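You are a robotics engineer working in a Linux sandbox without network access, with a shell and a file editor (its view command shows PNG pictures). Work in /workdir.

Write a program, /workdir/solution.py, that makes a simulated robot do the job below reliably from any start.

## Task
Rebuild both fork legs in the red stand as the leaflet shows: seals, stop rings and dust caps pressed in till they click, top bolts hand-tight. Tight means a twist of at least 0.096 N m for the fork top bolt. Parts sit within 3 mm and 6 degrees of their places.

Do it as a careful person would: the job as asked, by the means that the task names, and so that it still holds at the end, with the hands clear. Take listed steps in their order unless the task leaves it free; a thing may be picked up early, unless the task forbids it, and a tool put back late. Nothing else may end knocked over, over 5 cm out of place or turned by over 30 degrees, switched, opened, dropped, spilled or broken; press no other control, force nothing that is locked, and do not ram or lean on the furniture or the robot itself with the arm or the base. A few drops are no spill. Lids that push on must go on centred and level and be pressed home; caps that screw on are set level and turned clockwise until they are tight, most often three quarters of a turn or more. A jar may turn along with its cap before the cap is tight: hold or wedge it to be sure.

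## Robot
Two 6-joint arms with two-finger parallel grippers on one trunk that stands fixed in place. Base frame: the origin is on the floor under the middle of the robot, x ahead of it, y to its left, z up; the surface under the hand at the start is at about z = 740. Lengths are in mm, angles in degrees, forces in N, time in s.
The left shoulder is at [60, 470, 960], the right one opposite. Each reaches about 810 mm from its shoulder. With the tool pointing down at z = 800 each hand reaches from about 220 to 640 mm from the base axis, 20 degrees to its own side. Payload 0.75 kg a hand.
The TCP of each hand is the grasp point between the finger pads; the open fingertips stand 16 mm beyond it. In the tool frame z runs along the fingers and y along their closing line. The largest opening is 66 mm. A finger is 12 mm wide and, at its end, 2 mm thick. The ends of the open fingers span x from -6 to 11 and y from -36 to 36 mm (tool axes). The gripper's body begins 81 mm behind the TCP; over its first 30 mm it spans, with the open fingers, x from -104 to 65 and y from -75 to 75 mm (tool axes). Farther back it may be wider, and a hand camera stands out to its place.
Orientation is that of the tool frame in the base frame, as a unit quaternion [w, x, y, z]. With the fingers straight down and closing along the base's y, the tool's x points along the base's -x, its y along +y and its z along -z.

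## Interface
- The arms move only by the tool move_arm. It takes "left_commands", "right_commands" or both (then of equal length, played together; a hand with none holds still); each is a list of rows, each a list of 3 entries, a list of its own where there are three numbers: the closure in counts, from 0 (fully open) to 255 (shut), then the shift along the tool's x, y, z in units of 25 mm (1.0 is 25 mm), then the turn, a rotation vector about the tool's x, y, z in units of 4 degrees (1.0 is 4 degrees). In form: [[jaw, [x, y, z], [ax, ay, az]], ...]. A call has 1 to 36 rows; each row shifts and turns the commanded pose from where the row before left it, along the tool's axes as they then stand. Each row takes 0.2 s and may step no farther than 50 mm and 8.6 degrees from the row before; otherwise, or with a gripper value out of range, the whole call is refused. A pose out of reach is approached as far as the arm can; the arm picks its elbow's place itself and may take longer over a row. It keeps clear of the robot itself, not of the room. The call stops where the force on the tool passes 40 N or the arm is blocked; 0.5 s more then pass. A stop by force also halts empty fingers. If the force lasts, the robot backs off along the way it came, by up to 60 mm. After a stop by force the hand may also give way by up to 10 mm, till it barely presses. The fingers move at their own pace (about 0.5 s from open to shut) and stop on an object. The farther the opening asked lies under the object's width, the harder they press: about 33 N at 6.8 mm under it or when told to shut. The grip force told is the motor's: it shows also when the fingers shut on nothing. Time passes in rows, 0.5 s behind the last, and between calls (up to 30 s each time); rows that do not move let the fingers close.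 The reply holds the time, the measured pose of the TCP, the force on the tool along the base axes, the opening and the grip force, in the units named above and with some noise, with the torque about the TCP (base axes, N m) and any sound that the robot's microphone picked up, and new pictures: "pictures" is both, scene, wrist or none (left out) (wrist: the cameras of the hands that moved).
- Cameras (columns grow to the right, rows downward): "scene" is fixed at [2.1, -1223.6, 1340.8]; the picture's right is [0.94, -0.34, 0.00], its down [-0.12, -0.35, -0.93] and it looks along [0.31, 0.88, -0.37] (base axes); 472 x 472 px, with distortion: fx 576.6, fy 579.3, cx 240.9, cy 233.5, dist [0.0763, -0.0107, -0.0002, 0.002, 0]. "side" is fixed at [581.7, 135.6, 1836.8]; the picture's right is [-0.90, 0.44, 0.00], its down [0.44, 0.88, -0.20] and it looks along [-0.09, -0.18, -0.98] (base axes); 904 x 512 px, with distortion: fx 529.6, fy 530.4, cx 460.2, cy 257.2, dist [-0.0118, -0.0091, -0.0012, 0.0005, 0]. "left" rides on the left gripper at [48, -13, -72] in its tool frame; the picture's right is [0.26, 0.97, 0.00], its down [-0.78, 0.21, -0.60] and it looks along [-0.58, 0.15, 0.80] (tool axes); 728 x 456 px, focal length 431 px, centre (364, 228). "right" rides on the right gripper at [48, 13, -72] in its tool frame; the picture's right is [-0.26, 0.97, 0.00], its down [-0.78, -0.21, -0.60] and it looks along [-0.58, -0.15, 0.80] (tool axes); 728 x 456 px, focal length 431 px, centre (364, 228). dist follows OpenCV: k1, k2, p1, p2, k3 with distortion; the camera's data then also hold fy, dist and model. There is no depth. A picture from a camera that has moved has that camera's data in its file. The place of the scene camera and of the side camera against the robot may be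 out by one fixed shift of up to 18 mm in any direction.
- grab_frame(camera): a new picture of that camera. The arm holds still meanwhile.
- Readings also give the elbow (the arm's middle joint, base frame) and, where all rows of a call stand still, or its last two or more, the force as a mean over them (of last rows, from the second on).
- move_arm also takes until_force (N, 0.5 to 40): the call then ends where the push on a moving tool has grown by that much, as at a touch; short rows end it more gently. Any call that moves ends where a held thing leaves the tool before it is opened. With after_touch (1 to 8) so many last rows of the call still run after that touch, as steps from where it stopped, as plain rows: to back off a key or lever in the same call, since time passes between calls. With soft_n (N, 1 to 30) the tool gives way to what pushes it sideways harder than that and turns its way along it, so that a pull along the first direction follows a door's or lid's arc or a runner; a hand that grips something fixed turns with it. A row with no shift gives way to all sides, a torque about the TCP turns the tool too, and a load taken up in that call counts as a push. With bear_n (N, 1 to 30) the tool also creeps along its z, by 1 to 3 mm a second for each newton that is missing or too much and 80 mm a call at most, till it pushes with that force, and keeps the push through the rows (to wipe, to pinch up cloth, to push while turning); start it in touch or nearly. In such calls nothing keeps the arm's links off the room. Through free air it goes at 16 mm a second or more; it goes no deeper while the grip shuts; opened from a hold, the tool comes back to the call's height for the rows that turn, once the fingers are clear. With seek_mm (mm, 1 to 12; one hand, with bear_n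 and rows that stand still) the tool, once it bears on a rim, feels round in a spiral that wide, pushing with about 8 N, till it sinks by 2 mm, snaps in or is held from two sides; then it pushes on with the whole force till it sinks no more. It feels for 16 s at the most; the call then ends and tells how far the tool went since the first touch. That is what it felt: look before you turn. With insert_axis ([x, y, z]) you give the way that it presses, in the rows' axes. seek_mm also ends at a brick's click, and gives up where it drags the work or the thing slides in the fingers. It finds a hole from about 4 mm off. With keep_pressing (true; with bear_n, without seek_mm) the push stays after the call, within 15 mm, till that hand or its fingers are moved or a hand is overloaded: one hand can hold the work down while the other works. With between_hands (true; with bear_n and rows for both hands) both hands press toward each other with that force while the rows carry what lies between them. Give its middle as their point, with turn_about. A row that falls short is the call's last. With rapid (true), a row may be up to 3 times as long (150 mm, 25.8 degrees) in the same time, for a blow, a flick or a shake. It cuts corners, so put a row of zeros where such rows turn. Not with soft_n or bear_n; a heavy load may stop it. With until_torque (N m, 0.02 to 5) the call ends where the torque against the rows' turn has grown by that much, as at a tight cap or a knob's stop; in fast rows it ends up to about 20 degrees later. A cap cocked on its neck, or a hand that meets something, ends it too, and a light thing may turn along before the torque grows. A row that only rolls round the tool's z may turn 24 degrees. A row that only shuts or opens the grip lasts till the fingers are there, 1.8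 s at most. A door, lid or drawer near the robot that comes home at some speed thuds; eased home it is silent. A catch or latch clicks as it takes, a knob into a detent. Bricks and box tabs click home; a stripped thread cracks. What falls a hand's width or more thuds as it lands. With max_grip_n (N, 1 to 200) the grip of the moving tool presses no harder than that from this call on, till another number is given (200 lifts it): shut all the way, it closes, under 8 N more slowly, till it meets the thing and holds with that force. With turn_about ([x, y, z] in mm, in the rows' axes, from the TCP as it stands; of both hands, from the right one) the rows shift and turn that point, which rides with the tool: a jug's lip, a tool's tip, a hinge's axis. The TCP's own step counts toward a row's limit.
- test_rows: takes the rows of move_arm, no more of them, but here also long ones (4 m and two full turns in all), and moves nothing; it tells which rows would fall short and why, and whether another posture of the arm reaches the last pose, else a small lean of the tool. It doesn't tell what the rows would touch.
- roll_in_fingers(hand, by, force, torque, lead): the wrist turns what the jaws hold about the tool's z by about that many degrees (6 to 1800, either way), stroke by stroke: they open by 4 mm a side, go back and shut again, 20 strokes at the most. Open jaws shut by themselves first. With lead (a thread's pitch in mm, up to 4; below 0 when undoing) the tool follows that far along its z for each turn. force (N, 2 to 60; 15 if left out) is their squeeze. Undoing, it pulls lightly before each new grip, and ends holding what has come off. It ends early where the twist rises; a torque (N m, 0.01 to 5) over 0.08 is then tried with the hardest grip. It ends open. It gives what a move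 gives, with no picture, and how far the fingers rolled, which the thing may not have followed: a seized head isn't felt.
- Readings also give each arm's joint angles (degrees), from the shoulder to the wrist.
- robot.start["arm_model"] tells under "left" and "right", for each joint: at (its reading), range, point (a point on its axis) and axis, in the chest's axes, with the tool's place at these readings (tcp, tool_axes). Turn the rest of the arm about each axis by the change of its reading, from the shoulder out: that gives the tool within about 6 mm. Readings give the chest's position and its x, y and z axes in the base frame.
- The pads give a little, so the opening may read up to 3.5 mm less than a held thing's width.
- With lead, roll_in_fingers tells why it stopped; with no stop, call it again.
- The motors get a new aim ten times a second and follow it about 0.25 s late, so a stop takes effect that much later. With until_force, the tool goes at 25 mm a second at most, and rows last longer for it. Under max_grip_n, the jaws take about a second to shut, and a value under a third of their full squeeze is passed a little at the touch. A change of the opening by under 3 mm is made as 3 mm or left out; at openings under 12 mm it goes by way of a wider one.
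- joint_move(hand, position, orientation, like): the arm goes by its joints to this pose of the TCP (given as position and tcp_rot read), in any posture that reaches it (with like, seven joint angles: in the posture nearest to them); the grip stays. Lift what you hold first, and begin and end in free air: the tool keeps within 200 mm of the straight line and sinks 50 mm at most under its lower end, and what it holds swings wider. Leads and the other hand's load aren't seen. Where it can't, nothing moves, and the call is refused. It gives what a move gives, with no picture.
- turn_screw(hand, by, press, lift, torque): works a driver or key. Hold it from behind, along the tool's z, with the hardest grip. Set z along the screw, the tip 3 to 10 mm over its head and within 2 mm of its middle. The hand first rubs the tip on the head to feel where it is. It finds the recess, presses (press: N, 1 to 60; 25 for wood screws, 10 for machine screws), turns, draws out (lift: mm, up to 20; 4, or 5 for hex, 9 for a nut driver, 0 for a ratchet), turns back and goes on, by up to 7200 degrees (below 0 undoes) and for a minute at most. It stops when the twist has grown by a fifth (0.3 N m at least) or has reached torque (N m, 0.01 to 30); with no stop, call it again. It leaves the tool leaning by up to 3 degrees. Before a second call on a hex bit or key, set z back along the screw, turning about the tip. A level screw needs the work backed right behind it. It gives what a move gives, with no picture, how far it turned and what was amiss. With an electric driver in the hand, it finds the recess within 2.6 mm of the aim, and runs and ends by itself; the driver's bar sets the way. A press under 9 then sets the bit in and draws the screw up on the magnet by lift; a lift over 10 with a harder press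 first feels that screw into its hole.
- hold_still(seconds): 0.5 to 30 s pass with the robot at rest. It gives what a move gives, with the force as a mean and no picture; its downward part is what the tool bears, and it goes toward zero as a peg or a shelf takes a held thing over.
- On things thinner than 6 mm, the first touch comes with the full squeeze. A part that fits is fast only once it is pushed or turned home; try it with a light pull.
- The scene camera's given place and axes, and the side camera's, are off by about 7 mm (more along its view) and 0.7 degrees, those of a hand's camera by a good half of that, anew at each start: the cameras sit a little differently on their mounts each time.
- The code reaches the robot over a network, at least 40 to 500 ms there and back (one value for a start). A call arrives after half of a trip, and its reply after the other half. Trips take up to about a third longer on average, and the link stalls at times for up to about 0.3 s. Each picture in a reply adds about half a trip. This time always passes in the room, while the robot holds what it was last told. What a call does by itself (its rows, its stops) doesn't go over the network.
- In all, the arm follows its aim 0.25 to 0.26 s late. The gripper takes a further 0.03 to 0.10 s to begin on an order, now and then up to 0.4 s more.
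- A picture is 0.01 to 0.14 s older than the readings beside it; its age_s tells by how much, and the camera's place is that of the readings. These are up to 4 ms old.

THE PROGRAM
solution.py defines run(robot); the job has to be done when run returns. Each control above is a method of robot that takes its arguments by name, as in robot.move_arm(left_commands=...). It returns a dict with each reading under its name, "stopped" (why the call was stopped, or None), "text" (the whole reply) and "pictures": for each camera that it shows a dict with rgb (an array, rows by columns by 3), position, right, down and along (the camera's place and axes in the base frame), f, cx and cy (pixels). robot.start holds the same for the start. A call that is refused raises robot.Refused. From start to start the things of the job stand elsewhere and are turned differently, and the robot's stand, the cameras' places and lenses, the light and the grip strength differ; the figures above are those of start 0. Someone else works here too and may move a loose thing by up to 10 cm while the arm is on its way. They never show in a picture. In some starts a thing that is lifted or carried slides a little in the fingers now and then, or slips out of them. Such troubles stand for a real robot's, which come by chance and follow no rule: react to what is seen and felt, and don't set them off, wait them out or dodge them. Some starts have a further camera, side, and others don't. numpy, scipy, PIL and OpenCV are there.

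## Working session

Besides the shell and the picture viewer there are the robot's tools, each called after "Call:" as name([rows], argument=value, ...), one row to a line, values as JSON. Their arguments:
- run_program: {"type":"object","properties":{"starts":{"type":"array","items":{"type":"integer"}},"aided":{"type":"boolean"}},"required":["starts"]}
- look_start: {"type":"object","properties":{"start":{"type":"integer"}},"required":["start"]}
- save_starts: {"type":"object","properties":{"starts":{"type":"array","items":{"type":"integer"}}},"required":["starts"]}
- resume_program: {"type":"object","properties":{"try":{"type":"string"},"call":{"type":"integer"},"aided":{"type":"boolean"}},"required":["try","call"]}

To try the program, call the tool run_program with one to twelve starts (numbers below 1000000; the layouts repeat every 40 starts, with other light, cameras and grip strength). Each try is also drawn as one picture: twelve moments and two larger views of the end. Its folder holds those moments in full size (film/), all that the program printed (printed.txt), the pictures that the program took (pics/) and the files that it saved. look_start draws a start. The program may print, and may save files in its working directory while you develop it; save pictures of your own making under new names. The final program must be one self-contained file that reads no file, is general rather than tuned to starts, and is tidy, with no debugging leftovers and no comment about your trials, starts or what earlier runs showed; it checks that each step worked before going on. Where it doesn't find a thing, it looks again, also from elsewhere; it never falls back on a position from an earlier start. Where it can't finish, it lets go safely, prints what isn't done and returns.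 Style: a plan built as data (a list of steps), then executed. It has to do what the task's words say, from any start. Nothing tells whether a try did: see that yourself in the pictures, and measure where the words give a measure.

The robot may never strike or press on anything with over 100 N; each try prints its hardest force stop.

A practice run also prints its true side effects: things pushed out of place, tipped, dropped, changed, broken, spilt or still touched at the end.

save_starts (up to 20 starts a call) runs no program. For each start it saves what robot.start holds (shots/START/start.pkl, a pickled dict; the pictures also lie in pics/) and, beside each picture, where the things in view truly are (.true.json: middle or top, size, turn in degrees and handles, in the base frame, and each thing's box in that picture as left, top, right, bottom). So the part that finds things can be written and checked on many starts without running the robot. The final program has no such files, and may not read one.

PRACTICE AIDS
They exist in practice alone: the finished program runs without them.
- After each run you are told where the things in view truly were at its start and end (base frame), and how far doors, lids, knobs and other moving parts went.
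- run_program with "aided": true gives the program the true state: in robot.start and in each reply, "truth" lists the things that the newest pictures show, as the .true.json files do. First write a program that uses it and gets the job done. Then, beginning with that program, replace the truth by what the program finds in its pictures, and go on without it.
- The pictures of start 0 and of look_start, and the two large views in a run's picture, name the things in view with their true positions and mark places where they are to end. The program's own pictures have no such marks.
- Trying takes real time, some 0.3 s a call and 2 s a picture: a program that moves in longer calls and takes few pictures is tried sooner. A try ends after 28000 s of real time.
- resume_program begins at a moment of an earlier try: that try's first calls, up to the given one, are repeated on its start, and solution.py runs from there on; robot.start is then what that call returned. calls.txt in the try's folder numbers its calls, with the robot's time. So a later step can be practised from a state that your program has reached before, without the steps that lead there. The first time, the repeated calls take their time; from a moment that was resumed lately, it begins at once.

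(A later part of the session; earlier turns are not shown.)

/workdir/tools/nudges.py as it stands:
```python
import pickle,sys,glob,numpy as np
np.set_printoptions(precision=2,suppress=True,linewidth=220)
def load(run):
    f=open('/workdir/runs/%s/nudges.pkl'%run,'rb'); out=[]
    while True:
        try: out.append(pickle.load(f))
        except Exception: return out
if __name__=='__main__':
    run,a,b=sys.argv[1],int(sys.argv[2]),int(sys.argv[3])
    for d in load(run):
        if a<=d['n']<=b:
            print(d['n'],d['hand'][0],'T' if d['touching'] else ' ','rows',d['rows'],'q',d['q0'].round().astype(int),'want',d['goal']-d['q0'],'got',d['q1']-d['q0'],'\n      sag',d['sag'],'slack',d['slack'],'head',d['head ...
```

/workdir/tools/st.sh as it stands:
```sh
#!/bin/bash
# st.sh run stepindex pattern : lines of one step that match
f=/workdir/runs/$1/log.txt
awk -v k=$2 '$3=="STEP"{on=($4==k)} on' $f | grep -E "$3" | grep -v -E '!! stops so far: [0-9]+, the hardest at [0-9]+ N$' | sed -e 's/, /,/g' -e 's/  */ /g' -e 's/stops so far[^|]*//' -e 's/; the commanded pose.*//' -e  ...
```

```bash
cd /workdir/tools; OMP_NUM_THREADS=1 timeout 100 python3 rec.py 060_start149 465,-60,1062,60 172 173 174 175 178 180; cd ..; cat src/60_parts.py
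```

```text
# ---------------------------------------------------------------------------------------------------- finding parts

DARK, PALE, GOLD, BLUE = range(4)
TRAY_COLOUR, WOOD_COLOUR = np.array([0.865, 1.0, 0.985]), np.array([0.99, 0.9, 0.74])
# A part's main paint and, for parts of two paints, the other one with the height under which it shows.
COATS = {"washer": (GOLD,), "seal": (DARK,), "ring": (PALE,), "driver": (BLUE,), "tube": (PALE, GOLD, -111),
         "cap": (DARK,), "damper": (PALE,), "spring": (DARK,), "spacer": (PALE,), "bolt": (GOLD, PALE, -1.2)}
OUTLINES = dict(SHAPES, ring=Shape((16.2, -1.4, 0), (18.6, -1.4, 0), (18.6, 0.6, 0), (16.2, 0.6, 0)))
LYING_SLOPE = {"tube": 0, "damper": 2.7, "spring": 0, "spacer": 0, "bolt": -13, "driver": 3.9}
OVERTURNING = ("driver", "cap", "bolt")
MAP_CELL = 1.5


def ramp(value, zero, one):
    return np.clip((value - zero) / (one - zero), 0, 1)


def light_in(view):
    """The light's colour and strength as tray and table show them, if the view shows enough of these."""
    cells = floor_cells((260, -500), (610, 500))
    cells[:, 2] = floor_at(cells[:, :2])
    cells = cells[view.shows(cells, STAND + LEGS, 3)]
    if len(cells) <= 30:
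        return None
    return np.median(sample(view.rgb, view.project(cells)) / np.where(cells[:, 2:] == TRAY, TRAY_COLOUR, WOOD_COLOUR), 0)


def paints_of(view):
    """How dark, pale, golden and blue each pixel is, in the light that its camera has seen from high up."""
    if view.paints is None:
        light, here = view.arm.light, light_in(view)
        if here is not None:
            light = light * np.clip(here.mean() / light.mean(), 0.85, 1.1)
        r, g, b = cv2.split(cv2.GaussianBlur((view.rgb / (255 * light)).astype(np.float32), (0, 0), 0.6))
        value, warmth, green = (r + g + b) / 3, (r - b) / (r + b + 0.1), (g - r) / (g + r + 0.1)
        grey = ramp(np.abs(warmth + 0.01), 0.13, 0.08)
        view.paints = packed(np.dstack([
            ramp(value, 0.62, 0.5) * ramp(np.abs(warmth + 0.03), 0.16, 0.1),
            ramp(value, 0.5, 0.62) * grey * np.maximum(ramp(green, 0.055, 0.03), ramp(value, 1.3, 1.5)),
            np.maximum(ramp(warmth, 0.22, 0.3), ramp(g - b, 0.27, 0.37)) * ramp(green, -0.3, -0.22),
            ramp(warmth, -0.18, -0.28)]), np.uint8)
    return view.paints


def likeness(views, kind, pose, others=()):
    """How well a part at this pose and the patches of its paints cover each other (0 to 1)."""
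    shape, (paint, *lower) = OUTLINES[kind], COATS[kind]
    count = np.arange(900)
    around = np.sqrt(count * 0.7548777 % 1)[:, None] * (shape.radius + 4) * about(2, count * 137.50776)[:, :, 0]
    local = around + Z * (shape.bottom - 3 + (shape.length + 6) * (count * 0.5698403 % 1))[:, None]
    points, both, either = carry(pose, local), 0.0, 1e-6
    for view in views:
        clear = view.shows(points, others, 1.5)
        if clear.mean() > 0.08:
            eye = carry(inverse(pose), view.camera[:3, 3])
            heights = shape.hit(eye, local[clear] + 400 * unit(local[clear] - eye))
            seen, inside = sample(paints_of(view), view.project(points[clear])), np.isfinite(heights)
            right = np.where(heights < lower[1], seen[:, lower[0]], seen[:, paint]) if lower else seen[:, paint]
            weight = 1 / norm(eye)
            both += weight * right[inside].sum()
            either += weight * (inside.sum() + seen[~inside, paint].sum())
    return both / either


def attitudes(kind):
    """The poses in which a part can rest on a level floor at the origin."""
    shape, poses = SHAPES[kind], []
    if shape.length < 70:
        poses.append(frame(-Z * shape.bottom))
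        if kind in OVERTURNING:
            poses.append(frame(Z * shape.top, about(0, 180)))
    if kind in LYING_SLOPE:
        step = np.clip(700 / shape.length, 4, 22.5)
        yaws = np.arange(0, 180 if HANDLING[kind].either_end else 360, step)
        poses += list(frame(Z * 0.9 * shape.radius, about(2, yaws) @ about(1, 90 - LYING_SLOPE[kind])))
    return poses


def footprint(kind, pose):
    """A pattern that answers to a part's main paint as seen from above, with none of that paint round it."""
    shape, (_, *lower) = OUTLINES[kind], COATS[kind]
    reach = np.abs(pose[:2, 2]) * shape.length / 2 + shape.radius + 6
    grid = np.stack(np.meshgrid(*[MAP_CELL * np.arange(-int(r / MAP_CELL), int(r / MAP_CELL) + 1) for r in reach], [-50],
                                indexing="ij"), -1)[:, :, 0]
    heights = shape.hit(carry(inverse(pose), Z * 1e4), carry(inverse(pose), grid.reshape(-1, 3))).reshape(grid.shape[:2])
    inside = (heights >= (lower[1] if lower else -np.inf)).astype(np.float32)
    around = cv2.dilate(inside, cv2.getStructuringElement(cv2.MORPH_ELLIPSE, (7, 7))) - inside
    return inside / (inside.sum() + 1e-6) - 0.8 * around / (around.sum() + 1e-6)


def rough_places(views, kind, low, high):
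    """Poses at which the pictures, laid onto the floor, show a patch like the part."""
    poses, total, count = attitudes(kind), 0.0, 0.05
    for view in views:
        points, values, seen = floor_picture(view, paints_of(view)[..., COATS[kind][0]], low, high, MAP_CELL,
                                             min(pose[2, 3] for pose in poses) + 2 * (kind == "bolt"))
        way = view.camera[:3, 3] - points
        weight = seen * ramp(unit(way)[..., 2], 0.3, 0.8) * (300 / np.maximum(norm(way), 200)) ** 2
        total, count = total + weight * values, count + weight
    scores = np.array([cv2.filter2D((total / count).astype(np.float32), -1, footprint(kind, pose)) for pose in poses])
    best = scores.max(0) * open_floor(points)
    peaks = np.argwhere((best == cv2.dilate(best, np.ones((15, 15)))) & (best > 0.2))
    for i, j in peaks[np.argsort(-best[tuple(peaks.T)])][:10]:
        window = np.s_[max(i - 6, 0):i + 7, max(j - 6, 0):j + 7]
        spots = points[window].reshape(-1, 3)[scores[(slice(None),) + window].reshape(len(poses), -1).argmax(1)]
        yield [shifted(pose, np.r_[spot[:2], floor_at(spot[:2])]) for pose, spot in zip(poses, spots)]


def over_the_edge(kind, pose):
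    """The pose itself and, near the tray's front or back edge, the poses of a part that hangs over it."""
    poses = [pose]
    for edge, side in ((TRAY_LOW[0], -1), (TRAY_HIGH[0], 1)):
        if abs(pose[0, 3] - edge) < SHAPES[kind].radius + 8 and SHAPES[kind].length < 70:
            middle = np.r_[pose[:2, 3], pose[2, 3] - floor_at(pose[:2, 3]) + TABLE + 5]
            poses += [frame(middle, about(1, side * tilt) @ pose[:3, :3]) for tilt in (16, 30)]
    return poses


def best_views(views, pose, others, count=3):
    """The nearest few views that show a place."""
    points = pose[:3, 3] + circle(14, 3, 8)
    worth = np.array([view.shows(points, others).mean() / norm(view.camera[:3, 3] - pose[:3, 3]) for view in views])
    return [views[k] for k in np.argsort(-worth)[:count] if worth[k] > 1 / 900]


def refit(views, kind, pose, others, shift=3.0, tilt=4.0, reaches=(12, 4, 2)):
    """Fits a resting part to the views. Gives the part and how sure it is (0 to 1)."""
    shape = SHAPES[kind]
    spin = 25 if kind == "bolt" else 0.01
    lean = np.full(2, tilt * min(1.0, 40 / shape.length))
    spread = np.r_[np.maximum(shift * norm(pose[:2, :3].T), 0.6 + tilt / 4), lean, spin]
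    pose, share, count = fit_body(views, shape, pose, spread, pivot=pose, others=others, reaches=reaches)
    return Part(kind, pose), (0.65 * likeness(views, kind, pose, others) + 0.35 * share) * (count > 15)


def taken(place, known):
    """Whether a known part lies at a place, as seen from above."""
    for part in known:
        along = np.clip((place - part.place) @ part.pose[:3, 2], part.shape.bottom, part.shape.top)
        if norm((carry(part.pose, Z * along) - place)[:2]) < part.shape.radius + 2:
            return True
    return False


def bodies_near(place, parts):
    return STAND + LEGS + [(part.shape, part.pose) for part in parts if norm(part.place - place) < 100 + part.shape.top]


def spot(views, kind, low, high, known):
    """The parts of a kind that the views may show between two corners, but for the known ones, each with its sureness."""
    found = []
    for poses in rough_places(views, kind, low, high):
        if taken(poses[0][:3, 3], known):
            continue
        others = bodies_near(poses[0][:3, 3], known)
        near = best_views(views, poses[0], others)
        poses = [variant for pose in poses for variant in over_the_edge(kind, pose)]
        alike = np.array([likeness(near, kind, pose, others) + 0.03 * (pose[2, 2] > 0.5) for pose in poses])
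        fits = [refit(near, kind, poses[k], others) for k in np.argsort(-alike)[:4] if alike[k] > max(0.3, alike.max() - 0.15)]
        fits = [(part, sureness) for part, sureness in fits if part.place[0] > TABLE_EDGE + 4]
        found += sorted(fits, key=lambda fit: -fit[1] - 0.06 * (fit[0].pose[2, 2] > 0.5))[:1]
    return found
```

View /workdir/view/a.png

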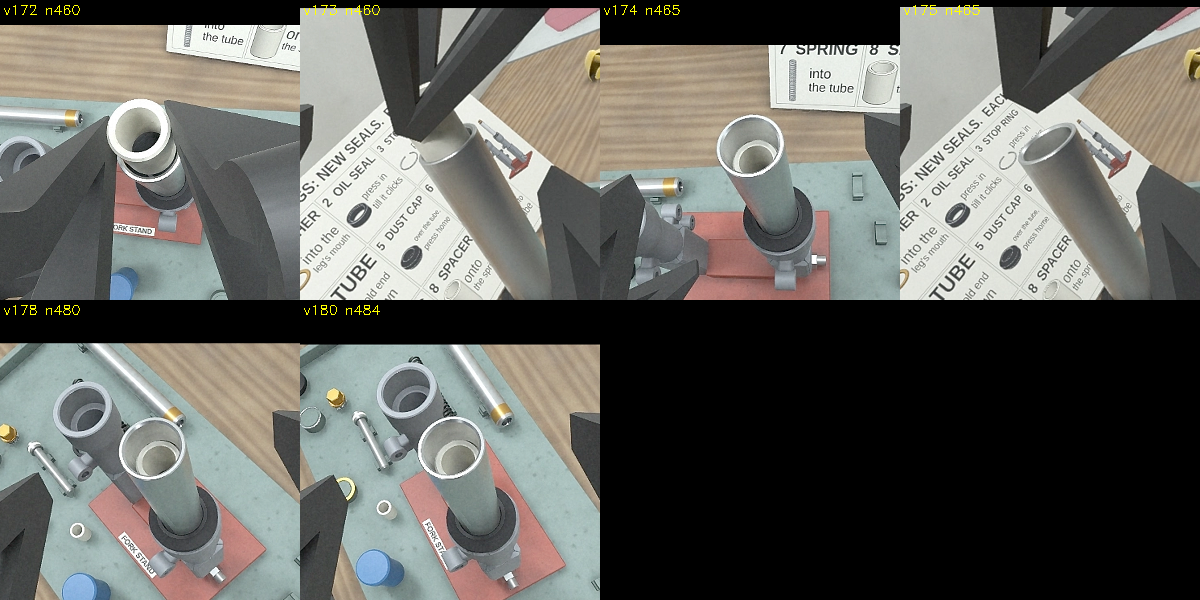

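```bash
cd /workdir; cat src/15_shapes.py src/78_screwing.py
```

```text
# ---------------------------------------------------------------------------------------------------- turned shapes

def line_points(a, b, spacing):
    a, b = np.asarray(a, float), np.asarray(b, float)
    count = max(2, int(norm(b - a) / spacing))
    return a + (b - a) * ((np.arange(count) + 0.5) / count)[:, None], np.tile(unit(b - a), (count, 1))


def joined(pieces):
    return np.vstack([p for p, _ in pieces]), np.vstack([t for _, t in pieces])


class Shape:
    """A body of revolution about z. Its profile lists (radius, height, whether that circle shows as an edge)."""
    CELL = 0.2
    round_up_to = np.inf

    def __init__(self, *profile, pitch=0.0):
        self.profile, self.pitch = np.array(profile, float), pitch
        self.radius, self.bottom, self.top = self.profile[:, 0].max(), self.profile[:, 1].min(), self.profile[:, 1].max()
        self.length = self.top - self.bottom
        self.spacing = max(1.2, self.length / 60)
        corners = np.rint((self.profile[:, :2] - [0, self.bottom]) / self.CELL).astype(np.int32) + [0, 4]
        solid = np.zeros((corners[:, 1].max() + 5, corners[:, 0].max() + 5), np.uint8)
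        self.solid = cv2.erode(cv2.fillPoly(solid, [corners], 1), np.ones((5, 5), np.uint8)) > 0

    def hit(self, eye, points):
        """The height at which the line from the eye to each point meets the body first, or nan. All in the body's frame."""
        way = eye - points
        square, mixed = (way[:, :2] ** 2).sum(1) + 1e-9, (way[:, :2] * points[:, :2]).sum(1)
        root = np.sqrt(np.maximum(mixed ** 2 - square * ((points[:, :2] ** 2).sum(1) - self.radius ** 2), 0))
        ends = np.sort((np.array([self.bottom, self.top]) - points[:, 2:]) / (way[:, 2:] + 1e-9), 1)
        enter = np.maximum(np.maximum((-mixed - root) / square, ends[:, 0]), 0)
        leave = np.minimum(np.minimum((root - mixed) / square, ends[:, 1]), 1)
        near = leave > enter
        t = enter[near, None] + (leave - enter)[near, None] * np.linspace(1, 0.01, 28) ** 1.5
        p = points[near, None] + t[..., None] * way[near, None]
        rows = np.clip(np.rint((p[..., 2] - self.bottom) / self.CELL).astype(int) + 4, 0, len(self.solid) - 1)
        columns = np.minimum(np.rint(norm(p[..., :2]) / self.CELL).astype(int), self.solid.shape[1] - 1)
        inside = self.solid[rows, columns]
        heights = np.full(len(points), np.nan)
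        heights[near] = np.where(inside.any(1), p[np.arange(len(p)), inside.argmax(1), 2], np.nan)
        return heights

    def hides(self, eye, points):
        return np.isfinite(self.hit(eye, points))

    def edges(self, eye):
        """Points and tangents of the circles and outlines that the body itself does not hide from the eye."""
        pieces = []
        for (r, z, shown), (next_r, next_z, _) in zip(self.profile, np.roll(self.profile, -1, 0)):
            if shown:
                points = circle(r, z, 64)
                pieces.append((points, np.cross(Z, points) / r))
            if next_z - z > 1.6 and r > 0 and z < self.round_up_to:
                cosine = (r + (next_r - r) / (next_z - z) * (eye[2] - z)) / (norm(eye[:2]) + 1e-9)
                for side in (-1, 1) if abs(cosine) < 0.97 else ():
                    out = about(2, side * np.degrees(np.arccos(cosine))) @ unit(eye * [1, 1, 0])
                    pieces.append(line_points(r * out + Z * z, next_r * out + Z * next_z, self.spacing))
        points, tangents = joined(pieces)
        clear = ~self.hides(eye, points)
        return points[clear], tangents[clear]


class HexHeaded(Shape):
    """A turned shape with a chamfered hexagon on top, turned so that fingers which close along y grip it best."""
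    round_up_to, CORNER, CHAMFER, TOP_CORNER = 1.0, 11.2, 1.0, 10.3

    def edges(self, eye):
        foot, shoulder, top = [circle(radius, height, 12)[1::2] for radius, height in (
            (self.CORNER, 1.5), (self.CORNER, self.top - self.CHAMFER), (self.TOP_CORNER, self.top))]
        facing = ((eye - foot) * (foot + np.roll(foot, -1, 0)) * [1, 1, 0]).sum(1) > 0
        lines = [(top[k - 1], top[k]) for k in range(6)] + [(shoulder[k - 1], shoulder[k]) for k in range(6)]
        lines += [(foot[k - 1], foot[k]) for k in range(6) if facing[k - 1]]
        lines += [(foot[k], shoulder[k]) for k in range(6) if facing[k] or facing[k - 1]]
        points, tangents = joined([line_points(a, b, self.spacing) for a, b in lines])
        clear = ~self.hides(eye, points)
        return joined([super().edges(eye), (points[clear], tangents[clear])])


SHAPES = {
    "leg": Shape((13.3, 900, 0), (19, 900, 0), (19, 918, 0), (24, 935, 1), (24, 960.2, 1), (23.3, 961, 0),
                 (20, 961, 1), (19, 959.5, 0), (19, 939.5, 0), (13.3, 939.5, 0)),
    "tube top": Shape((11.05, 1036, 0), (13, 1036, 0), (13, 1065.3, 1), (12.2, 1066, 0), (11.05, 1066, 1)),
    "capped leg": Shape((0, 918, 0), (19, 918, 0), (24, 935, 1), (24, 960.2, 1), (22.5, 962.5, 0), (22.5, 968.3, 1),
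                        (16, 973.5, 1), (13, 973.5, 0), (13, 1030, 0), (0, 1030, 0)),
    "driver": Shape((0, -30, 0), (17.7, -30, 1), (17.7, 18, 0), (21, 18, 1), (21, 28.5, 1), (19.25, 30, 1), (0, 30, 0)),
    "washer": Shape((13.9, -0.8, 0), (18, -0.8, 0), (18, 0.8, 1), (13.9, 0.8, 1)),
    "seal": Shape((13.4, -5, 1), (18.5, -5, 1), (18.5, 5, 1), (14.45, 5, 1), (13.4, 3, 0)),
    "ring": Shape((16.9, -0.6, 0), (17.95, -0.6, 0), (17.95, 0, 1), (16.9, 0, 1)),
    "tube": Shape((11, -130, 0), (12.2, -129.6, 1), (13, -128.8, 0), (13.05, -126.3, 1), (13.05, -111, 1), (13, -111, 0),
                  (13, 129.3, 1), (12.2, 130, 0), (11.05, 130, 1)),
    "cap": Shape((13.5, -8.5, 1), (17.6, -8.5, 1), (18.3, -7.5, 0), (18.3, -2.5, 0), (22.5, -2.5, 1), (22.5, 3.3, 1),
                 (16, 8.5, 1), (13.5, 8.5, 1)),
    "damper": Shape((0, -50, 0), (6.1, -50, 1), (6.1, 38, 0), (10.2, 38, 1), (10.3, 41.5, 1), (10.3, 46.5, 1),
                    (10, 50, 1), (0, 50, 0)),
    "spring": Shape((6.8, -59.4, 0), (8.5, -60, 1), (9, -59, 0), (9, 59.2, 1), (8.5, 60, 0), (6.8, 59.4, 1), pitch=7.5),
    "spacer": Shape((7.2, -13, 1), (10, -13, 1), (10, 13, 1), (7.1, 13, 1)),
    "bolt": HexHeaded((0, -12.5, 0), (9.6, -12.5, 1), (10.42, -11.7, 0), (10.42, -1.2, 0), (13, -1.2, 1), (13, 0.9, 1),
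                      (12.3, 1.5, 0), (9.9, 1.5, 0), (9.9, 11.5, 0), (9.0, 12.5, 0), (0, 12.5, 0)),
}
# ---------------------------------------------------------------------------------------------------- screwing

BOLT_SEATED = 1067.5
HAND_TIGHT = 0.15
HEADINGS = np.arange(-180, 180, 3)
# The lengths of a stroke to choose from, each with its cost.
STROKES = ((114, 0), (60, 3), (48, 12), (30, 25))


def heading_of(pose):
    return np.degrees(np.arctan2(pose[1, 2], pose[0, 2]))


class Mechanic(Fitter):
    """Screws the top bolt in by strokes of the whole arm round the bolt, while the other hand holds the tube."""

    def __init__(self, robot):
        super().__init__(robot)
        self.bolt_height = {}

    def swing(self, arm, poses):
        """Turns the gripped bolt through the poses. Tells whether the twist has stopped it."""
        stopped = arm.follow(arm.joints_for(poses), touching=True, until_torque=HAND_TIGHT)
        if stopped and "torque" not in stopped:
            raise Trouble("the %s arm was %s" % (arm.hand, stopped))
        return bool(stopped)

    def start_thread(self, arm):
        """Gives the bolt its first turn before the fingers leave it, so that the thread takes it level."""
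        self.bolt_height.pop(arm.hand, None)
        bolt = self.over(arm, -7.5) @ arm.held.pose
        poses = turned_about(bolt, -np.arange(0, 61, 5)) @ inverse(arm.held.pose)
        q = arm.joints_for(poses)
        free = np.isfinite(pose_costs(arm, [shifted(poses, Z * 8)], arm.gap, fingers=-3)) & (arm.apart(q, arm.other.q) > 12)
        count = np.argmin(np.r_[free & (np.abs(np.diff(q, axis=0, prepend=q[:1])).max(1) < 25), False])
        if count > 1:
            self.swing(arm, poses[:count])

    def holds_on_tube(self, helper, ahead):
        """The helper's best poses on the other arm's tube, each with its cost."""
        ways = list(itertools.product(range(54, 103, 6), (0, 180), (992, 1004, 1016, 1028)))
        grasps = np.array([grasp(tilt, roll, height, ahead) for tilt, roll, height in ways])
        holds = (turned_about(frame(LEG[helper.other.hand]), HEADINGS[::1 + (ahead > 5)])[None] @ grasps[:, None])
        given = np.array([[max(tilt - 90, 0) / 6 + max(height - 1016, 0) / 6] for tilt, _, height in ways])
        costs = pose_costs(helper, [holds, self.before(holds)], 46, fingers=0, given=given).ravel()
        return [(costs[k], holds.reshape(-1, 4, 4)[k]) for k in np.argsort(costs)[:min(40, np.isfinite(costs).sum())]]

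    def plan_strokes(self, arm):
        """The helper's pose on the tube, and the grasp and the range of headings for the strokes."""
        helper, leg = arm.other, LEG[arm.hand]
        ways = list(itertools.product(range(55, 80, 6), (0, 180)))
        grasps = np.array([grasp(tilt, roll, 4.3, 1) for tilt, roll in ways])
        poses = turned_about(frame(leg + Z * 1070), HEADINGS)[None] @ grasps[:, None]
        q = arm.joints_for(poses)
        costs = pose_costs(arm, [poses, shifted(poses, Z * 28)], 32, [(arm.hand, "tube")],
                           given=np.array([[(tilt - 55) / 8 + 3 * (roll == 180)] for tilt, roll in ways]))
        usable, best = np.isfinite(costs) & (np.abs(np.gradient(q, axis=1)).max(-1) < 12), (np.inf,)
        for ahead in (7, 3, 0) * int(usable.any()):
            for hold_cost, hold in self.holds_on_tube(helper, ahead):
                free = usable.copy()
                free[usable] = arm.apart(q[usable], helper.joints_for(hold)) > 12
                for span, cost in STROKES:
                    worst = maximum_filter1d(np.where(free, costs, np.inf), span // 3 + 1, mode="constant", cval=np.inf)
                    way, middle = np.unravel_index(worst.argmin(), worst.shape)
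                    best = min(best, (hold_cost + worst.min() + cost, hold, grasps[way], HEADINGS[middle] + span / 2,
                                      HEADINGS[middle] - span / 2), key=lambda plan: plan[0])
            if np.isfinite(best[0]):
                return best[1:]
        raise Trouble("the hands find no way to hold the tube and turn the bolt")

    def hold_tube(self, helper, hold):
        self.unanchor(helper)
        helper.jaw = jaw_for(46)
        helper.travel(helper.joints_for(self.before(hold)))
        anchor(self.look(helper)[0], SHAPES["capped leg"], frame(LEG[helper.other.hand]))
        helper.glide(hold)
        helper.settle(hold, PINCH[:3, 3], 0.8, 2.0, 5, height=2.0)
        helper.set_gap(0, 2, max_grip_n=200)
        if abs(helper.gap - 25.3) > 3:
            raise Trouble("the %s hand has not got hold of the tube" % helper.hand)

    def measure_bolt(self, arm, bolt):
        """The bolt's pose on the tube, from a fresh look."""
        views, mouth = self.look(arm), mouth_of(arm.hand, "bolt")
        anchor(views[0], *mouth, [(SHAPES["bolt"], bolt)])
        fits = [fit_body(views, SHAPES["bolt"], start, [0.5, 0.5, 1.2, 0.3, 0.3, 14], others=[mouth])
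                for start in turned_about(bolt, (0, 30))]
        pose, share, _ = max(fits, key=lambda fit: fit[1])
        if share < 0.35:
            self.doubt(arm.hand, "bolt", "the bolt is not seen on the tube")
        pose = fit_together(views, mouth, SHAPES["bolt"], pose, [0.3, 0.3, 0.7, 0.2, 0.2, 4], frame(pose[:3, 3]))
        self.bolt_height[arm.hand] = pose[2, 3]
        return frame(LEG[arm.hand] + Z * pose[2, 3], about(2, np.degrees(np.arctan2(pose[1, 0], pose[0, 0]))))

    @staticmethod
    def grip_head(arm, goal, pinch):
        """Shuts the fingers on the bolt's head, a little higher each time that they meet its flange instead."""
        for lift in (0, 1.2, 2.4):
            arm.glide(shifted(goal, Z * (lift + 0.2)))
            arm.settle(shifted(goal, Z * lift), pinch, 0.9, 2.5, 3)
            arm.set_gap(0, 2, max_grip_n=200)
            if 16.5 < arm.gap < 23.5:
                return
            arm.set_gap(33, 1)
        raise Trouble("the fingers have missed the bolt's head")

    def screw_tight(self, hand, kind):
        arm, helper = self.arms[hand], self.arms[hand].other
        hold, way, high, low = self.plan_strokes(arm)
        flats = 60 * max(1, round((high - low) / 60))
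        lead, pinch = min(flats - (high - low), 12), carry(inverse(way), Z * 7)

        def around(headings, height):
            return turned_about(frame(LEG[hand] + Z * height), headings) @ way

        self.park(arm)
        self.hold_tube(helper, hold)
        bolt = frame(LEG[hand] + Z * self.bolt_height.get(hand, SEATS[kind].height))
        arm.jaw = jaw_for(33)
        arm.travel(arm.joints_for(around(high, bolt[2, 3] + 24)))
        bolt = self.measure_bolt(arm, bolt)
        arm.glide(around(high, bolt[2, 3] + 1), 5)
        stops, past_seat, turned = 0, 0.0, 0.0
        while stops < 2 and past_seat < 720:
            if turned > 3400:
                raise Trouble("the bolt does not go down")
            bolt = self.measure_bolt(arm, bolt)
            height, seated = bolt[2, 3], bolt[2, 3] < BOLT_SEATED + 0.7
            start = min(high, high + lead - (high + lead + 8 - np.degrees(np.arctan2(bolt[1, 0], bolt[0, 0]))) % 60 + 8)
            start = max(start, low + 12)
            self.grip_head(arm, around(start, height + 0.3), pinch)
            tight = self.swing(arm, around(np.linspace(start, low, int((start - low) / (3 if seated else 7)) + 2)[1:], height - 1))
            end = heading_of(arm.pose)
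            stops, turned = (stops + tight) * seated, turned + max(start - end, 30)
            past_seat += (start - end) * (height < BOLT_SEATED + 0.2)
            bolt = frame(LEG[hand] + Z * height, about(2, end))
            arm.set_gap(33, 1)
            arm.follow(arm.joints_for(around(np.linspace(end, high, int(abs(high - end) / 7) + 3)[1:], height + 1)))
        arm.rise(28)
        self.park(arm)
        helper.set_gap(46, 2)
        helper.glide(self.before(helper.pose), 10, touching=True)
```

```bash
cd /workdir; for r in "130 2" "156 11" "151 11"; do set -- $r; echo "=== $r"; W=200 tools/st.sh 060_start$1 $2 'PRINT|refit|plan_pick|find_in_hand|enter|set_gap|trace|!!|< gauge|> take|rise|settle' | awk '{print} /PRINT/{n++} n>=1{m++} m>9{exit}'; done
```

```text
=== 130 2
197  plan_pick right ring@[327,-270,763.6]^[0,-0] -> cost 0.7 gap 52 tilt 46 roll 180
197  > take right ring@[327,-270,763.6]^[0,-0]
197  plan_pick right ring@[327,-270,763.6]^[0,-0] -> cost 0.7 gap 52 tilt 46 roll 180
200  refit (v74) ring -> (ring@[327.3,-269.7,764]^[0.1,-0.2] 0.78) TRUE [327,-270,764] tilt 0
202  refit (v75) ring -> (ring@[327.4,-269.9,763.8]^[0.1,-0.3] 0.76) TRUE [327,-270,764] tilt 0
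204  settle right -> True 1 calls,miss [0.6,0.3,0.4] above -0.4
205  set_gap right 0.00 gap 35.7 force 10.4
206  rise right 45 gap 35.7/9.8 F [2,0,-4] held [326.7,-270.1,808]^[0.2,-0.4]
207  find_in_hand right -> True held [326.2,-270.4,808.5]^[1,1.2] tip [326.2,-270.4,807.9] TRUE [326,-270,808] tilt 0
208  !! heard: thud | stopped in row 10 (right hand): the held thing left the tool
209  PRINT right leg,stop ring pressed till it clicks: the ring is no longer in the right hand
209  > trace right
292  plan_pick right ring@[327,270,763.6]^[0,-0] -> cost inf gap 0
292  plan_pick right ring@[327,-270,763.6]^[0,-0] -> cost 0.7 gap 52 tilt 46 roll 180
292  plan_pick right ring@[270,-60,740.6]^[0,0] -> cost 2.7 gap 52 tilt 46 roll 180
292  plan_pick right ring@[270,-110,740.6]^[0,0] -> cost 2.7 gap 52 tilt 46 roll 180
292  plan_pick right ring@[327,270,763.6]^[0,-0] -> cost inf gap 0
292  plan_pick left ring@[327,270,763.6]^[0,-0] -> cost 0 gap 52 tilt 34 roll 0
292  plan_pick left ring@[327,270,763.6]^[0,-0] -> cost inf gap 0
292  plan_pick left ring@[327,270,763.6]^[0,-0] -> cost inf gap 0
=== 156 11
661  plan_pick left ring@[327,270,763.6]^[0,-0] -> cost 0.3 gap 52 tilt 38 roll 180
661  > take left ring@[327,270,763.6]^[0,-0]
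661  plan_pick left ring@[327,270,763.6]^[0,-0] -> cost 0.3 gap 52 tilt 38 roll 180
664  refit (v269) ring -> (ring@[327.3,269.9,763.9]^[-0.1,-0.2] 0.74) TRUE [327,270,764] tilt 0
666  refit (v270) ring -> (ring@[327.5,270,763.9]^[-0,-0.3] 0.79) TRUE [327,270,764] tilt 0
670  settle left -> False 3 calls,miss [-12.6,-16,-0.4] above 0.4
671  set_gap left 0.00 gap 0 force 0
671  PRINT left leg,stop ring pressed till it clicks: the ring is no longer in the left hand
672  set_gap left 34 gap 33.8 force 0
673  > trace left
675  refit (v271) ring -> (ring@[327.2,269.1,763.3]^[-0,-0] 0.24) TRUE [336,268,761] tilt 39
675  plan_pick left ring@[333.1,270.2,750.4]^[1.9,-5.8,57] -> cost 1.8 gap 52 tilt 42 roll 180
675  > take left ring@[333.1,270.2,750.4]^[1.9,-5.8,57]
675  plan_pick left ring@[333.1,270.2,750.4]^[1.9,-5.8,57] -> cost 1.8 gap 52 tilt 42 roll 180
678  refit (v272) ring -> (ring@[328.4,265.6,751.6]^[4.6,-8.9,56.4] 0.25) TRUE [336,268,761] tilt 39
678  PRINT left leg,stop ring pressed till it clicks: the ring is not where it was
678  > trace left
=== 151 11
725  plan_pick left ring@[327,270,763.6]^[0,-0] -> cost 0.3 gap 52 tilt 38 roll 180
725  > take left ring@[327,270,763.6]^[0,-0]
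725  plan_pick left ring@[327,270,763.6]^[0,-0] -> cost 0.3 gap 52 tilt 38 roll 180
728  refit (v254) ring -> (ring@[326.8,269.6,763.8]^[-0.3,-0.2] 0.62) TRUE [327,270,764] tilt 0
730  refit (v255) ring -> (ring@[327.1,269.5,763.2]^[-0.3,-0.3] 0.65) TRUE [327,270,764] tilt 0
732  settle left -> True 1 calls,miss [0.5,0.2,-0.2] above 0.2
733  set_gap left 0.00 gap 35.6 force 9.3
734  rise left 45 gap 35.6/9.8 F [4,-5,-2] held [327.1,269,807.6]^[-0.1,-0.2]
735  find_in_hand left -> True held [327.2,269.2,807.8]^[-0,1.2] tip [327.2,269.2,807.2] TRUE [327,270,808] tilt 0
739  find_in_hand left -> True held [466.6,61.6,988.4]^[0,1.5] tip [466.6,61.6,987.8] TRUE [467,62,989] tilt 2
739  < gauge -> True held [466.6,61.6,988.4]^[0,1.6] tip [466.6,61.5,987.8] TRUE [467,62,989] tilt 2
741  find_in_hand left -> True held [465.6,61.1,969]^[0.7,-0.5] tip [465.6,61.1,968.4] TRUE [466,62,970] tilt 0
741  < gauge -> True held [465.5,61.4,969]^[0.9,-0.4] tip [465.5,61.4,968.4] TRUE [466,62,970] tilt 0
742  settle left -> True 1 calls,miss [-0,-0.2,-0.1] above 5.9
743  find_in_hand left -> True held [464.8,60,969.9]^[0.6,0.9] tip [464.8,60,969.3] TRUE [465,60,971] tilt 1
743  < gauge -> True held [464.9,60.3,969.9]^[0.5,1] tip [464.9,60.3,969.3] TRUE [465,60,971] tilt 1
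743  > enter (left right) 0.00
745  find_in_hand left -> True held [464.7,58.9,964.2]^[1.3,-0.2] tip [464.6,58.9,963.6] TRUE [465,60,965] tilt 1
745  < gauge -> True held [464.8,59.3,964.2]^[1.4,-0.2] tip [464.8,59.3,963.6] TRUE [465,60,965] tilt 1
745  < enter -> True
746  set_gap left 47 gap 46.5 force 0
747  > trace left
749  refit (v265 v266) ring -> (ring@[464.7,59.1,953.8]^[-0.3,-2] 0.52) TRUE [465,60,954] tilt 0
749  refit (v265 v266) ring -> (ring@[464.7,59.5,957.2]^[6.8,7.8,56.4] 0.46) TRUE [465,60,954] tilt 0
749  refit (v265 v266) ring -> (ring@[464.7,59.2,953.8]^[-0.3,-2] 0.52) TRUE [465,60,954] tilt 0
749  refit (v265) ring -> (ring@[464.6,58.8,953.2]^[-0.2,-0.7] 0.63) TRUE [465,60,954] tilt 0
749  plan_pick left driver@[336.5,0.5,779.1]^[-0.4,-0.6] -> cost 1.8 gap 51 tilt 46 roll 180
749  > take left driver@[336.5,0.5,779.1]^[-0.4,-0.6]
750  plan_pick left driver@[336.5,0.5,779.1]^[-0.4,-0.6] -> cost 1.8 gap 51 tilt 46 roll 180
752  refit (v267) driver -> (driver@[336.3,-0.1,778.5]^[-0.7,-1.1] 0.93)
754  refit (v268) driver -> (driver@[336.2,0.3,778.4]^[-0.8,-1] 0.91)
757  settle left -> True 2 calls,miss [-0.2,-0.2,0.1] above -0.1
758  set_gap left 0.00 gap 34.7 force 32.7
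759  rise left 45 gap 34.7/33.2 F [8,-9,-6] held [337.3,-1.1,822.5]^[-1.3,-0.8]
760  find_in_hand left -> True held [337.3,-0.6,822.3]^[-1.2,-0.6] tip [338,-0.3,792.3]
765  find_in_hand left -> True held [466.3,61.8,1018.4]^[0.3,0] tip [466.2,61.7,988.4]
765  < gauge -> True held [466.3,61.7,1018.3]^[0.1,0] tip [466.3,61.7,988.3]
767  find_in_hand left -> True held [465.5,60.2,1000.7]^[0.5,0.1] tip [465.2,60.2,970.7]
767  < gauge -> True held [465.5,60.2,1000.4]^[-0.1,0.1] tip [465.6,60.2,970.4]
768  settle left -> True 1 calls,miss [-0,-0.1,-0.2] above 9.4
769  find_in_hand left -> True held [464.8,60.2,1000.9]^[0.2,-0] tip [464.7,60.2,970.9]
769  < gauge -> True held [464.8,60,1000.7]^[-0.1,0.1] tip [464.8,60,970.7]
769  > enter (left right) 0.00
771  find_in_hand left -> True held [465.4,59.4,986.7]^[1.2,-1.1] tip [464.8,60,956.7]
771  < gauge -> True held [465.4,59.3,986.5]^[1,-0.8] tip [464.9,59.8,956.5]
771  < enter -> True
775  !! heard: snap
777  rise left 32.90 gap 34.7/32.5 F [12,-6,0] held [465.5,60.2,1014.1]^[0,-0.3]
781  find_in_hand left -> True held [336.2,-0.2,822]^[-0.8,-1.5] tip [336.6,0.5,792]
784  settle left -> True 2 calls,miss [-0.1,0.2,-0.2] above 8.9
786  set_gap left 46.40 gap 46.7 force 0
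788  refit (v279) driver -> (driver@[336.9,0.2,779.4]^[-0.7,-1.6] 0.97)
```

```bash
cd /workdir; cat src/65_grasps.py; cat src/20_world.py
```

```text
# ---------------------------------------------------------------------------------------------------- choosing grasps

@dataclass(frozen=True)
class Handling:
    """How a kind of part is held. Heights are those of the lowest fingertip corner along the part's own axis.

    Very soft rubber is held at a gap, other parts with a force. A part that is held far off its middle swings by some
    degrees, and one that is held lightly may lean across the fingers.
    """
    width: float
    heights: tuple
    ahead: float
    tilt: float
    gap: float = 0.0
    force: float = 200.0
    either_end: bool = False
    swing: float = 0.0
    lean: float = 1.0


HANDLING = {
    "washer": Handling(36, (-2.5, -0.8), 1, 40, force=15, either_end=True),
    "seal": Handling(37, (0,), 2, 45, gap=32),
    "ring": Handling(36, (-2.5, -0.6), 1, 40, force=12, either_end=True),
    "driver": Handling(35.4, (-14,), 6, 55),
    "tube": Handling(26, (-8, -25, 15, 45), 6, 62, swing=9),
    "cap": Handling(45, (-8, -5.2), 5, 52, force=1, lean=4),
    "damper": Handling(20.6, (39.5,), 3.5, 60),
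    "spring": Handling(18, (8, -10, 40), 5.5, 60, either_end=True),
    "spacer": Handling(20, (0, 5), 2, 52, either_end=True),
    "bolt": Handling(22.4, (3,), 1, 55),
}
TILTS, ALL_TILTS = np.arange(34, 91, 4), np.arange(34, 147, 8)
THIN, SOFT = ("washer", "ring"), ("seal", "cap")
UPSIDE_DOWN = frame(np.zeros(3), about(0, 180))
LOWEST_CORNER = {0: np.array([8.49, 0, 15.84]), 180: np.array([-1.27, 0, 15.84])}
FINGERS = len(finger_balls(0))
HOVER, ENTRY = 35.0, 80.0


def grasp(tilt, roll, height, ahead):
    """The tool's pose in a part's frame, with its lowest fingertip corner at that height, a little past the axis."""
    axes = leaning(0, tilt, roll)
    return frame(np.array([ahead, 0, height]) - axes @ LOWEST_CORNER[roll], axes)


def turned_about(pose, angles):
    """A pose turned about its own z by each of the angles."""
    return pose @ frame(np.zeros(3), about(2, np.asarray(angles, float)))


def drawn_back(pose, distance):
    """A tool pose drawn back along its fingers and, with the camera on top, a little upward."""
    return shifted(pose, distance * unit(0.4 * Z * (pose[..., 2, :1] > -0.1) - pose[..., :3, 2]))


def posture_cost(q):
    """Postures near a joint's end, with the elbow stretched or the wrist straight, are less exact."""
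    room = joint_room(q)
    return np.where(room < 0, np.inf, 0.25 * np.maximum(12 - room, 0) + (np.maximum(75 - q[..., 2], 0) / 18) ** 2
                    + (np.maximum(32 - q[..., 4], 0) / 10) ** 2)


def crowding_cost(clear, fingers, body):
    """Grows as the fingers and the rest of the arm come near to things, and is infinite under the given least room."""
    near, rest = clear[:, :FINGERS].min(1) - fingers, clear[:, FINGERS:].min(1) - body
    return np.where((near < 0) | (rest < 0), np.inf, np.maximum(3 - near, 0) ** 2 / 3 + np.maximum(10 - rest, 0) ** 2 / 30)


def pose_costs(arm, stages, gap, skip=(), fingers=1.0, body=3.0, given=0.0):
    """The cost of each of many ways, each given as a few tool poses that the arm has to pass."""
    joints = [arm.joints_for(poses) for poses in stages]
    cost = given + posture_cost(joints[0]) + arm.dislike(joints[0])
    for q in joints[1:]:
        cost = np.where((joint_room(q) < -2) | (np.abs(q - joints[0]).max(-1) > 60), np.inf, cost)
    cost = cost + (np.maximum(STRETCHED_OUT + 4 - np.min(joints, 0)[..., 2], 0) / 4.5) ** 2
    crowding = np.zeros(cost.shape)
    for q in joints:
        open_ways = np.isfinite(cost + crowding)
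        if open_ways.any():
            centres, radii = arm.balls(q[open_ways], gap, loaded=False)
            clear = arm.room.distance(centres, skip) - radii
            crowding[open_ways] = np.maximum(crowding[open_ways], crowding_cost(clear, fingers, body))
    return cost + crowding


def grasps_of(kind, tilts=TILTS, swung=False):
    """The ways to hold a kind of part, and how much each differs from the best way."""
    handling = HANDLING[kind]
    ways = list(itertools.product(tilts, (0, 180), handling.heights))
    camera_below = -1.0 if kind == "bolt" else 2.5
    return (np.array([grasp(tilt - swung * handling.swing * (height > 30), roll, height, handling.ahead)
                      for tilt, roll, height in ways]),
            np.array([((tilt - handling.tilt) / 14) ** 2 + camera_below * (roll == 0) + handling.heights.index(height)
                      for tilt, roll, height in ways]))


def release_gap(kind):
    return min(FULL_GAP, HANDLING[kind].width + 11)


def set_down_costs(arm, kind, grasps, pose):
    """What it costs, with each grasp, to hold a part at a pose, turned about its own axis as is best."""
    poses = turned_about(pose, np.arange(0, 360, 6))[None] @ grasps[:, None]
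    skip = [(hand, kind) for hand in HANDS if kind in THIN]
    return pose_costs(arm, [poses, shifted(poses, Z * 25)], release_gap(kind), skip).min(1)


@dataclass
class Wish:
    """The grasps that would do and what each costs later on. A skewed grasp takes a lying part as if it lay turned."""
    grasps: np.ndarray
    costs: np.ndarray
    skew: float = 0.0


@dataclass
class Pick:
    cost: float
    grasp: np.ndarray
    gap: float


def plan_pick(arm, part, wish):
    """The best way for an arm to take a part."""
    handling, best = HANDLING[part.kind], Pick(np.inf, None, 0.0)
    usable = np.isfinite(wish.costs)
    angles = np.arange(0, 360, 7.5)
    turns = turned_about(np.eye(4), angles)
    turn_cost = np.abs(angles % 60 - 30) / -12 + 2.5 if part.kind == "bolt" else np.zeros(len(angles))
    if handling.either_end:
        turns, turn_cost = np.vstack([turns, UPSIDE_DOWN @ turns]), np.tile(turn_cost, 2)
    poses = frame(part.place, about(2, wish.skew) @ part.pose[:3, :3]) @ turns[None] @ wish.grasps[usable, None]
    given = wish.costs[usable, None] + turn_cost + abs(wish.skew) + np.where(poses[..., 2, 2] > -0.2, np.inf, 0)
    if abs(part.pose[2, 2]) < 0.5:
        given = given + (np.degrees(np.arcsin(np.abs(poses[..., 2, 1]))) / 20) ** 2
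    skip = [part] + [(hand, part.kind) for hand in HANDS if part.kind in THIN]
    for extra, spare, fingers, body in ((0.0, 16, 1.0, 3.0), (2.0, 9, 1.0, 3.0), (25.0, 7, -1.0, 0.0)):
        if usable.any() and best.cost > given.min() + extra + 1:
            gap = min(FULL_GAP, handling.width + spare + abs(wish.skew) / 4)
            stages = [poses, shifted(poses, Z * 45)] + [drawn_back(poses, way) for way in (HOVER / 2, 1.3 * HOVER, ENTRY)]
            cost = pose_costs(arm, stages, gap, skip, -1.0 if part.kind in THIN else fingers, body, given + extra)
            if cost.min() < best.cost:
                best = Pick(cost.min(), inverse(part.pose) @ poses[np.unravel_index(cost.argmin(), cost.shape)], gap)
    return best
# ---------------------------------------------------------------------------------------------------- the kit

TABLE, TRAY, RIM, TUBE_TOP, TABLE_EDGE = 740.0, 749.0, 961.0, 1066.0, 244.0
TRAY_LOW, TRAY_HIGH = np.array([290.0, -380]), np.array([600.0, 380])
LEG = {hand: np.array([465.0, 60 * SIDE[hand], 0]) for hand in HANDS}
HOLDERS = {"washer": (327, 135, 763.6), "ring": (327, 270, 763.6), "damper": (394, 180, 761), "spring": (504, 200, 764),
           "tube": (564, 225.5, 768)}
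DRIVER_HOME = np.array([335.0, 0, 779])

# Boxes as (least x, most x, least y, most y, top); those of the second list stand on both sides of the stand.
BOXES = [(150, 1300, -1000, 1000, TABLE), (290, 600, -380, 380, TRAY), (400, 530, -100, 100, 761),
         (440, 490, -98, 98, 800), (420, 510, -78, 78, 915),
         (622, 900, -700, -45, 780), (640, 900, -700, -45, 840), (667, 900, -700, -45, 900), (695, 900, -700, -45, 1015)]
PAIRED_BOXES = [(290, 600, 380, 390, 767), (382, 406, 139, 151, 758), (382, 406, 194, 206, 758), (490, 518, 154, 166, 760),
                (490, 518, 234, 246, 760), (547, 581, 129, 141, 763), (547, 581, 309, 321, 763)]
BOXES += PAIRED_BOXES + [(x0, x1, -y1, -y0, top) for x0, x1, y0, y1, top in PAIRED_BOXES]


def floor_at(xy):
    return np.where(np.all((xy[..., :2] > TRAY_LOW) & (xy[..., :2] < TRAY_HIGH), -1), TRAY, TABLE)


def holder_pose(kind, hand):
    """Where the kit keeps a part: rings flat on their posts, rods level with their tops pointing outward."""
    return frame(np.multiply(HOLDERS[kind], [1, SIDE[hand], 1]), about(0, 0 if kind in ("washer", "ring") else -90 * SIDE[hand]))


@dataclass(eq=False)
class Part:
    kind: str
    pose: np.ndarray

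    @property
    def shape(self):
        return SHAPES[self.kind]

    @property
    def place(self):
        return self.pose[:3, 3]


class Room:
    """What the arms have to keep clear of: boxes, upright columns and the loose parts.

    homes are the poses at which parts are kept or were put down, as long as none has been lifted from there.
    """
    FAR = 110.0

    def __init__(self):
        self.parts = []
        self.homes = [Part("driver", frame(DRIVER_HOME))]
        self.homes += [Part(kind, holder_pose(kind, hand)) for kind in HOLDERS for hand in HANDS]
        self.columns = {(hand, "leg"): (LEG[hand], 24, RIM) for hand in HANDS}
        self.columns.update({(hand, kind): (holder_pose(kind, hand)[:3, 3], SHAPES[kind].radius - 1, 762)
                             for hand in HANDS for kind in ("washer", "ring")})
        self.put_robot(np.zeros(3))

    def put_robot(self, origin):
        self.boxes = BOXES + [(origin[0] - 300, origin[0] + 187, origin[1] - 640, origin[1] + 640, 835)]
        self.columns.update({(hand, "foot"): (origin + SHOULDER[hand], 110, 910) for hand in HANDS})

    def distance(self, points, skip=()):
        """Distance of each point from the nearest thing, up to FAR."""
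        flat = points.reshape(-1, 3).astype(np.float32)
        order = np.argsort(flat[:, 2])
        x, y, z = flat[order].T.copy()
        nearest = np.full(len(z), self.FAR, np.float32)

        def meet(count, *gaps):
            outside = np.sqrt(sum(np.maximum(gap, 0) ** 2 for gap in gaps))
            nearest[:count] = np.minimum(nearest[:count], outside + np.minimum(np.maximum.reduce(gaps), 0))

        for x0, x1, y0, y1, top in self.boxes:
            n = np.searchsorted(z, top + self.FAR)
            meet(n, np.maximum(x0 - x[:n], x[:n] - x1), np.maximum(y0 - y[:n], y[:n] - y1), z[:n] - top)
        for name, (centre, radius, top) in self.columns.items():
            n = np.searchsorted(z, top + self.FAR) * (name not in skip)
            meet(n, np.hypot(x[:n] - centre[0], y[:n] - centre[1]) - radius, z[:n] - top)
        for part in self.parts:
            n = np.searchsorted(z, part.place[2] + 30 + self.FAR) * (part not in skip)
            local = carry(inverse(part.pose), flat[order[:n]])
            meet(n, norm(local[:, :2]) - part.shape.radius, np.abs(local[:, 2]) - part.shape.top)
        result = np.empty_like(nearest)
        result[order] = nearest
        return result.reshape(points.shape[:-1])
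```

```bash
cd /workdir; awk '$1>=660 && $1<=671' runs/060_start156/log.txt | grep -v ' fit ' | cut -c1-230; python3 tools/nudges.py 060_start156 661 670; grep -n "kept from\|out of reach" runs/060_start156/log.txt | cut -c1-260
```

```text
 661   1836  DONE 10 left seal
 661   1836  CHECKPOINT 11 call 661 real 1902 cpu 219
 661   1836  STEP 11 left ring
 661   1836  > make_handy left ring@[327.0, 270.0, 763.6]^[0.0, -0.0, 57.3]
 661   1836     plan_pick left ring@[327.0, 270.0, 763.6]^[0.0, -0.0, 57.3] -> cost 0.3 gap 52 tilt 38 roll 180 
 661   1836  < make_handy -> ring@[327.0, 270.0, 763.6]^[0.0, -0.0, 57.3] 
 661   1836  > take left ring@[327.0, 270.0, 763.6]^[0.0, -0.0, 57.3]
 661   1836     plan_pick left ring@[327.0, 270.0, 763.6]^[0.0, -0.0, 57.3] -> cost 0.3 gap 52 tilt 38 roll 180 
 663   1847     travel left -> None | q [-58, 23, 111, 34, 72, 42] gap 51.7/0.0 F [-2, 6, -2] miss [3.2, -0.2, 1.0, 1.4, 0.5, 0.8]
 664   1848     refit (v269) ring -> (ring@[327.3, 269.9, 763.9]^[-0.1, -0.2, 57.3] 0.74) TRUE [327.0, 270.0, 764.0] tilt 0 yaw -90.0
 665   1851     glide left -> None miss [13.0, 19.3, 1.2] | q [-56, 28, 114, 37, 65, 39] gap 51.7/0.1 F [0, 0, -2]
 666   1852     refit (v270) ring -> (ring@[327.5, 270.0, 763.9]^[-0.0, -0.3, 57.3] 0.79) TRUE [327.0, 270.0, 764.0] tilt 0 yaw -90.0
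 667   1854     glide left -> None miss [10.2, 15.1, 0.6] | q [-54, 32, 115, 39, 60, 36] gap 51.7/0.2 F [2, -4, -3]
 670   1858     settle left -> False 3 calls, miss [-12.6, -16.0, -0.4] above 0.4
 671   1862     set_gap left 0.00 -> None gap 0.0 force 0.0
 671   1862  PRINT left leg, stop ring pressed till it clicks: the ring is no longer in the left hand
 671   1862  > recover 
661 l   rows 36 q [-41  31 114 -85  16 -65] want [-20.5   -7.11  -3.58 117.97  55.75 107.13] got [-17.27  -7.33  -2.61 119.37  56.26 107.93] 
      sag [-0.56  0.06 -0.63 -0.56 -0.11  0.56] slack [0.12 0.86 0.42 0.1  0.29 0.06] head [ 1 -1  1 -1  1  1] F [-2.  6. -2.]
664 l   rows 5 q [-58  23 111  34  73  42] want [-0.62  4.51  2.15  1.73 -7.54 -3.88] got [ 2.67  4.42  2.69  2.77 -7.14 -3.69] 
      sag [-0.56  0.21 -1.09 -1.26 -0.39  0.14] slack [0.12 0.85 0.42 0.1  0.29 0.06] head [ 1  1  1  1 -1 -1] F [ 0. -0. -2.]
666 l   rows 6 q [-56  28 114  37  65  39] want [-1.15  3.87  0.92  1.75 -5.16 -2.56] got [ 1.54  3.84  1.27  2.55 -5.01 -2.66] 
      sag [-1.26  0.27 -1.36 -1.78 -0.59  0.05] slack [0.27 0.84 0.42 0.1  0.29 0.06] head [-1  1  1  1 -1 -1] F [ 2. -4. -3.]
667 l   rows 1 q [-54  32 115  39  60  36] want [-2.47  0.    0.   -0.76 -0.88  0.03] got [-0.37  0.03 -0.06 -0.57 -0.64  0.22] 
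      sag [-1.96  0.29 -1.54 -2.18 -0.67  0.1 ] slack [0.27 0.84 0.42 0.1  0.29 0.06] head [-1  1  1  1 -1 -1] F [-1. -0. -1.]
668 l   rows 1 q [-55  32 115  39  60  36] want [-2.06  0.    0.   -0.25 -0.24 -0.03] got [-0.72  0.03 -0.01 -0.01 -0.35 -0.08] 
      sag [-2.66  0.29 -1.54 -2.23 -0.79  0.04] slack [0.27 0.84 0.42 0.14 0.29 0.06] head [-1  1  1 -1 -1  1] F [-2.  2. -2.]
1733: 652   1815    !! left hand out of reach, approached as far as the arm can: row 34 (row 34: the arm would meet the robot's body; short by 8.0 mm and 1.0 degrees)
1734: 652   1815  PRINT left leg, oil seal pressed till it clicks: the left arm was kept from its way
```

```bash
cd /workdir; W=200 tools/st.sh 060_start130 2 'PRINT|spot|TRUE' | sed -n 5,30p; cat tools/nudges.py | head -30
```

```text
211  spot ring 1 []
214  spot ring 2 []
217  spot ring 3 []
220  spot ring 1 []
223  spot ring 1 []
225  spot ring 2 []
227  spot ring 3 []
229  spot ring 4 []
232  spot ring 5 []
235  spot ring 6 []
237  spot ring 7 []
240  spot ring 1 []
242  spot ring 2 []
244  spot ring 3 []
247  spot ring 4 []
250  spot ring 1 []
252  spot ring 2 []
254  spot ring 3 []
256  spot ring 4 []
258  spot ring 5 []
260  spot ring 6 []
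263  spot ring 7 []
265  spot ring 8 []
267  spot ring 9 []
272  spot ring 1 []
274  spot ring 2 []
import pickle,sys,glob,numpy as np
np.set_printoptions(precision=2,suppress=True,linewidth=220)
def load(run):
    f=open('/workdir/runs/%s/nudges.pkl'%run,'rb'); out=[]
    while True:
        try: out.append(pickle.load(f))
        except Exception: return out
if __name__=='__main__':
    run,a,b=sys.argv[1],int(sys.argv[2]),int(sys.argv[3])
    for d in load(run):
        if a<=d['n']<=b:
            print(d['n'],d['hand'][0],'T' if d['touching'] else ' ','rows',d['rows'],'q',d['q0'].round().astype(int),'want',d['goal']-d['q0'],'got',d['q1']-d['q0'],'\n      sag',d['sag'],'slack',d['slack'],'head',d['heading'].astype(int),'F',d['force'].round())
```

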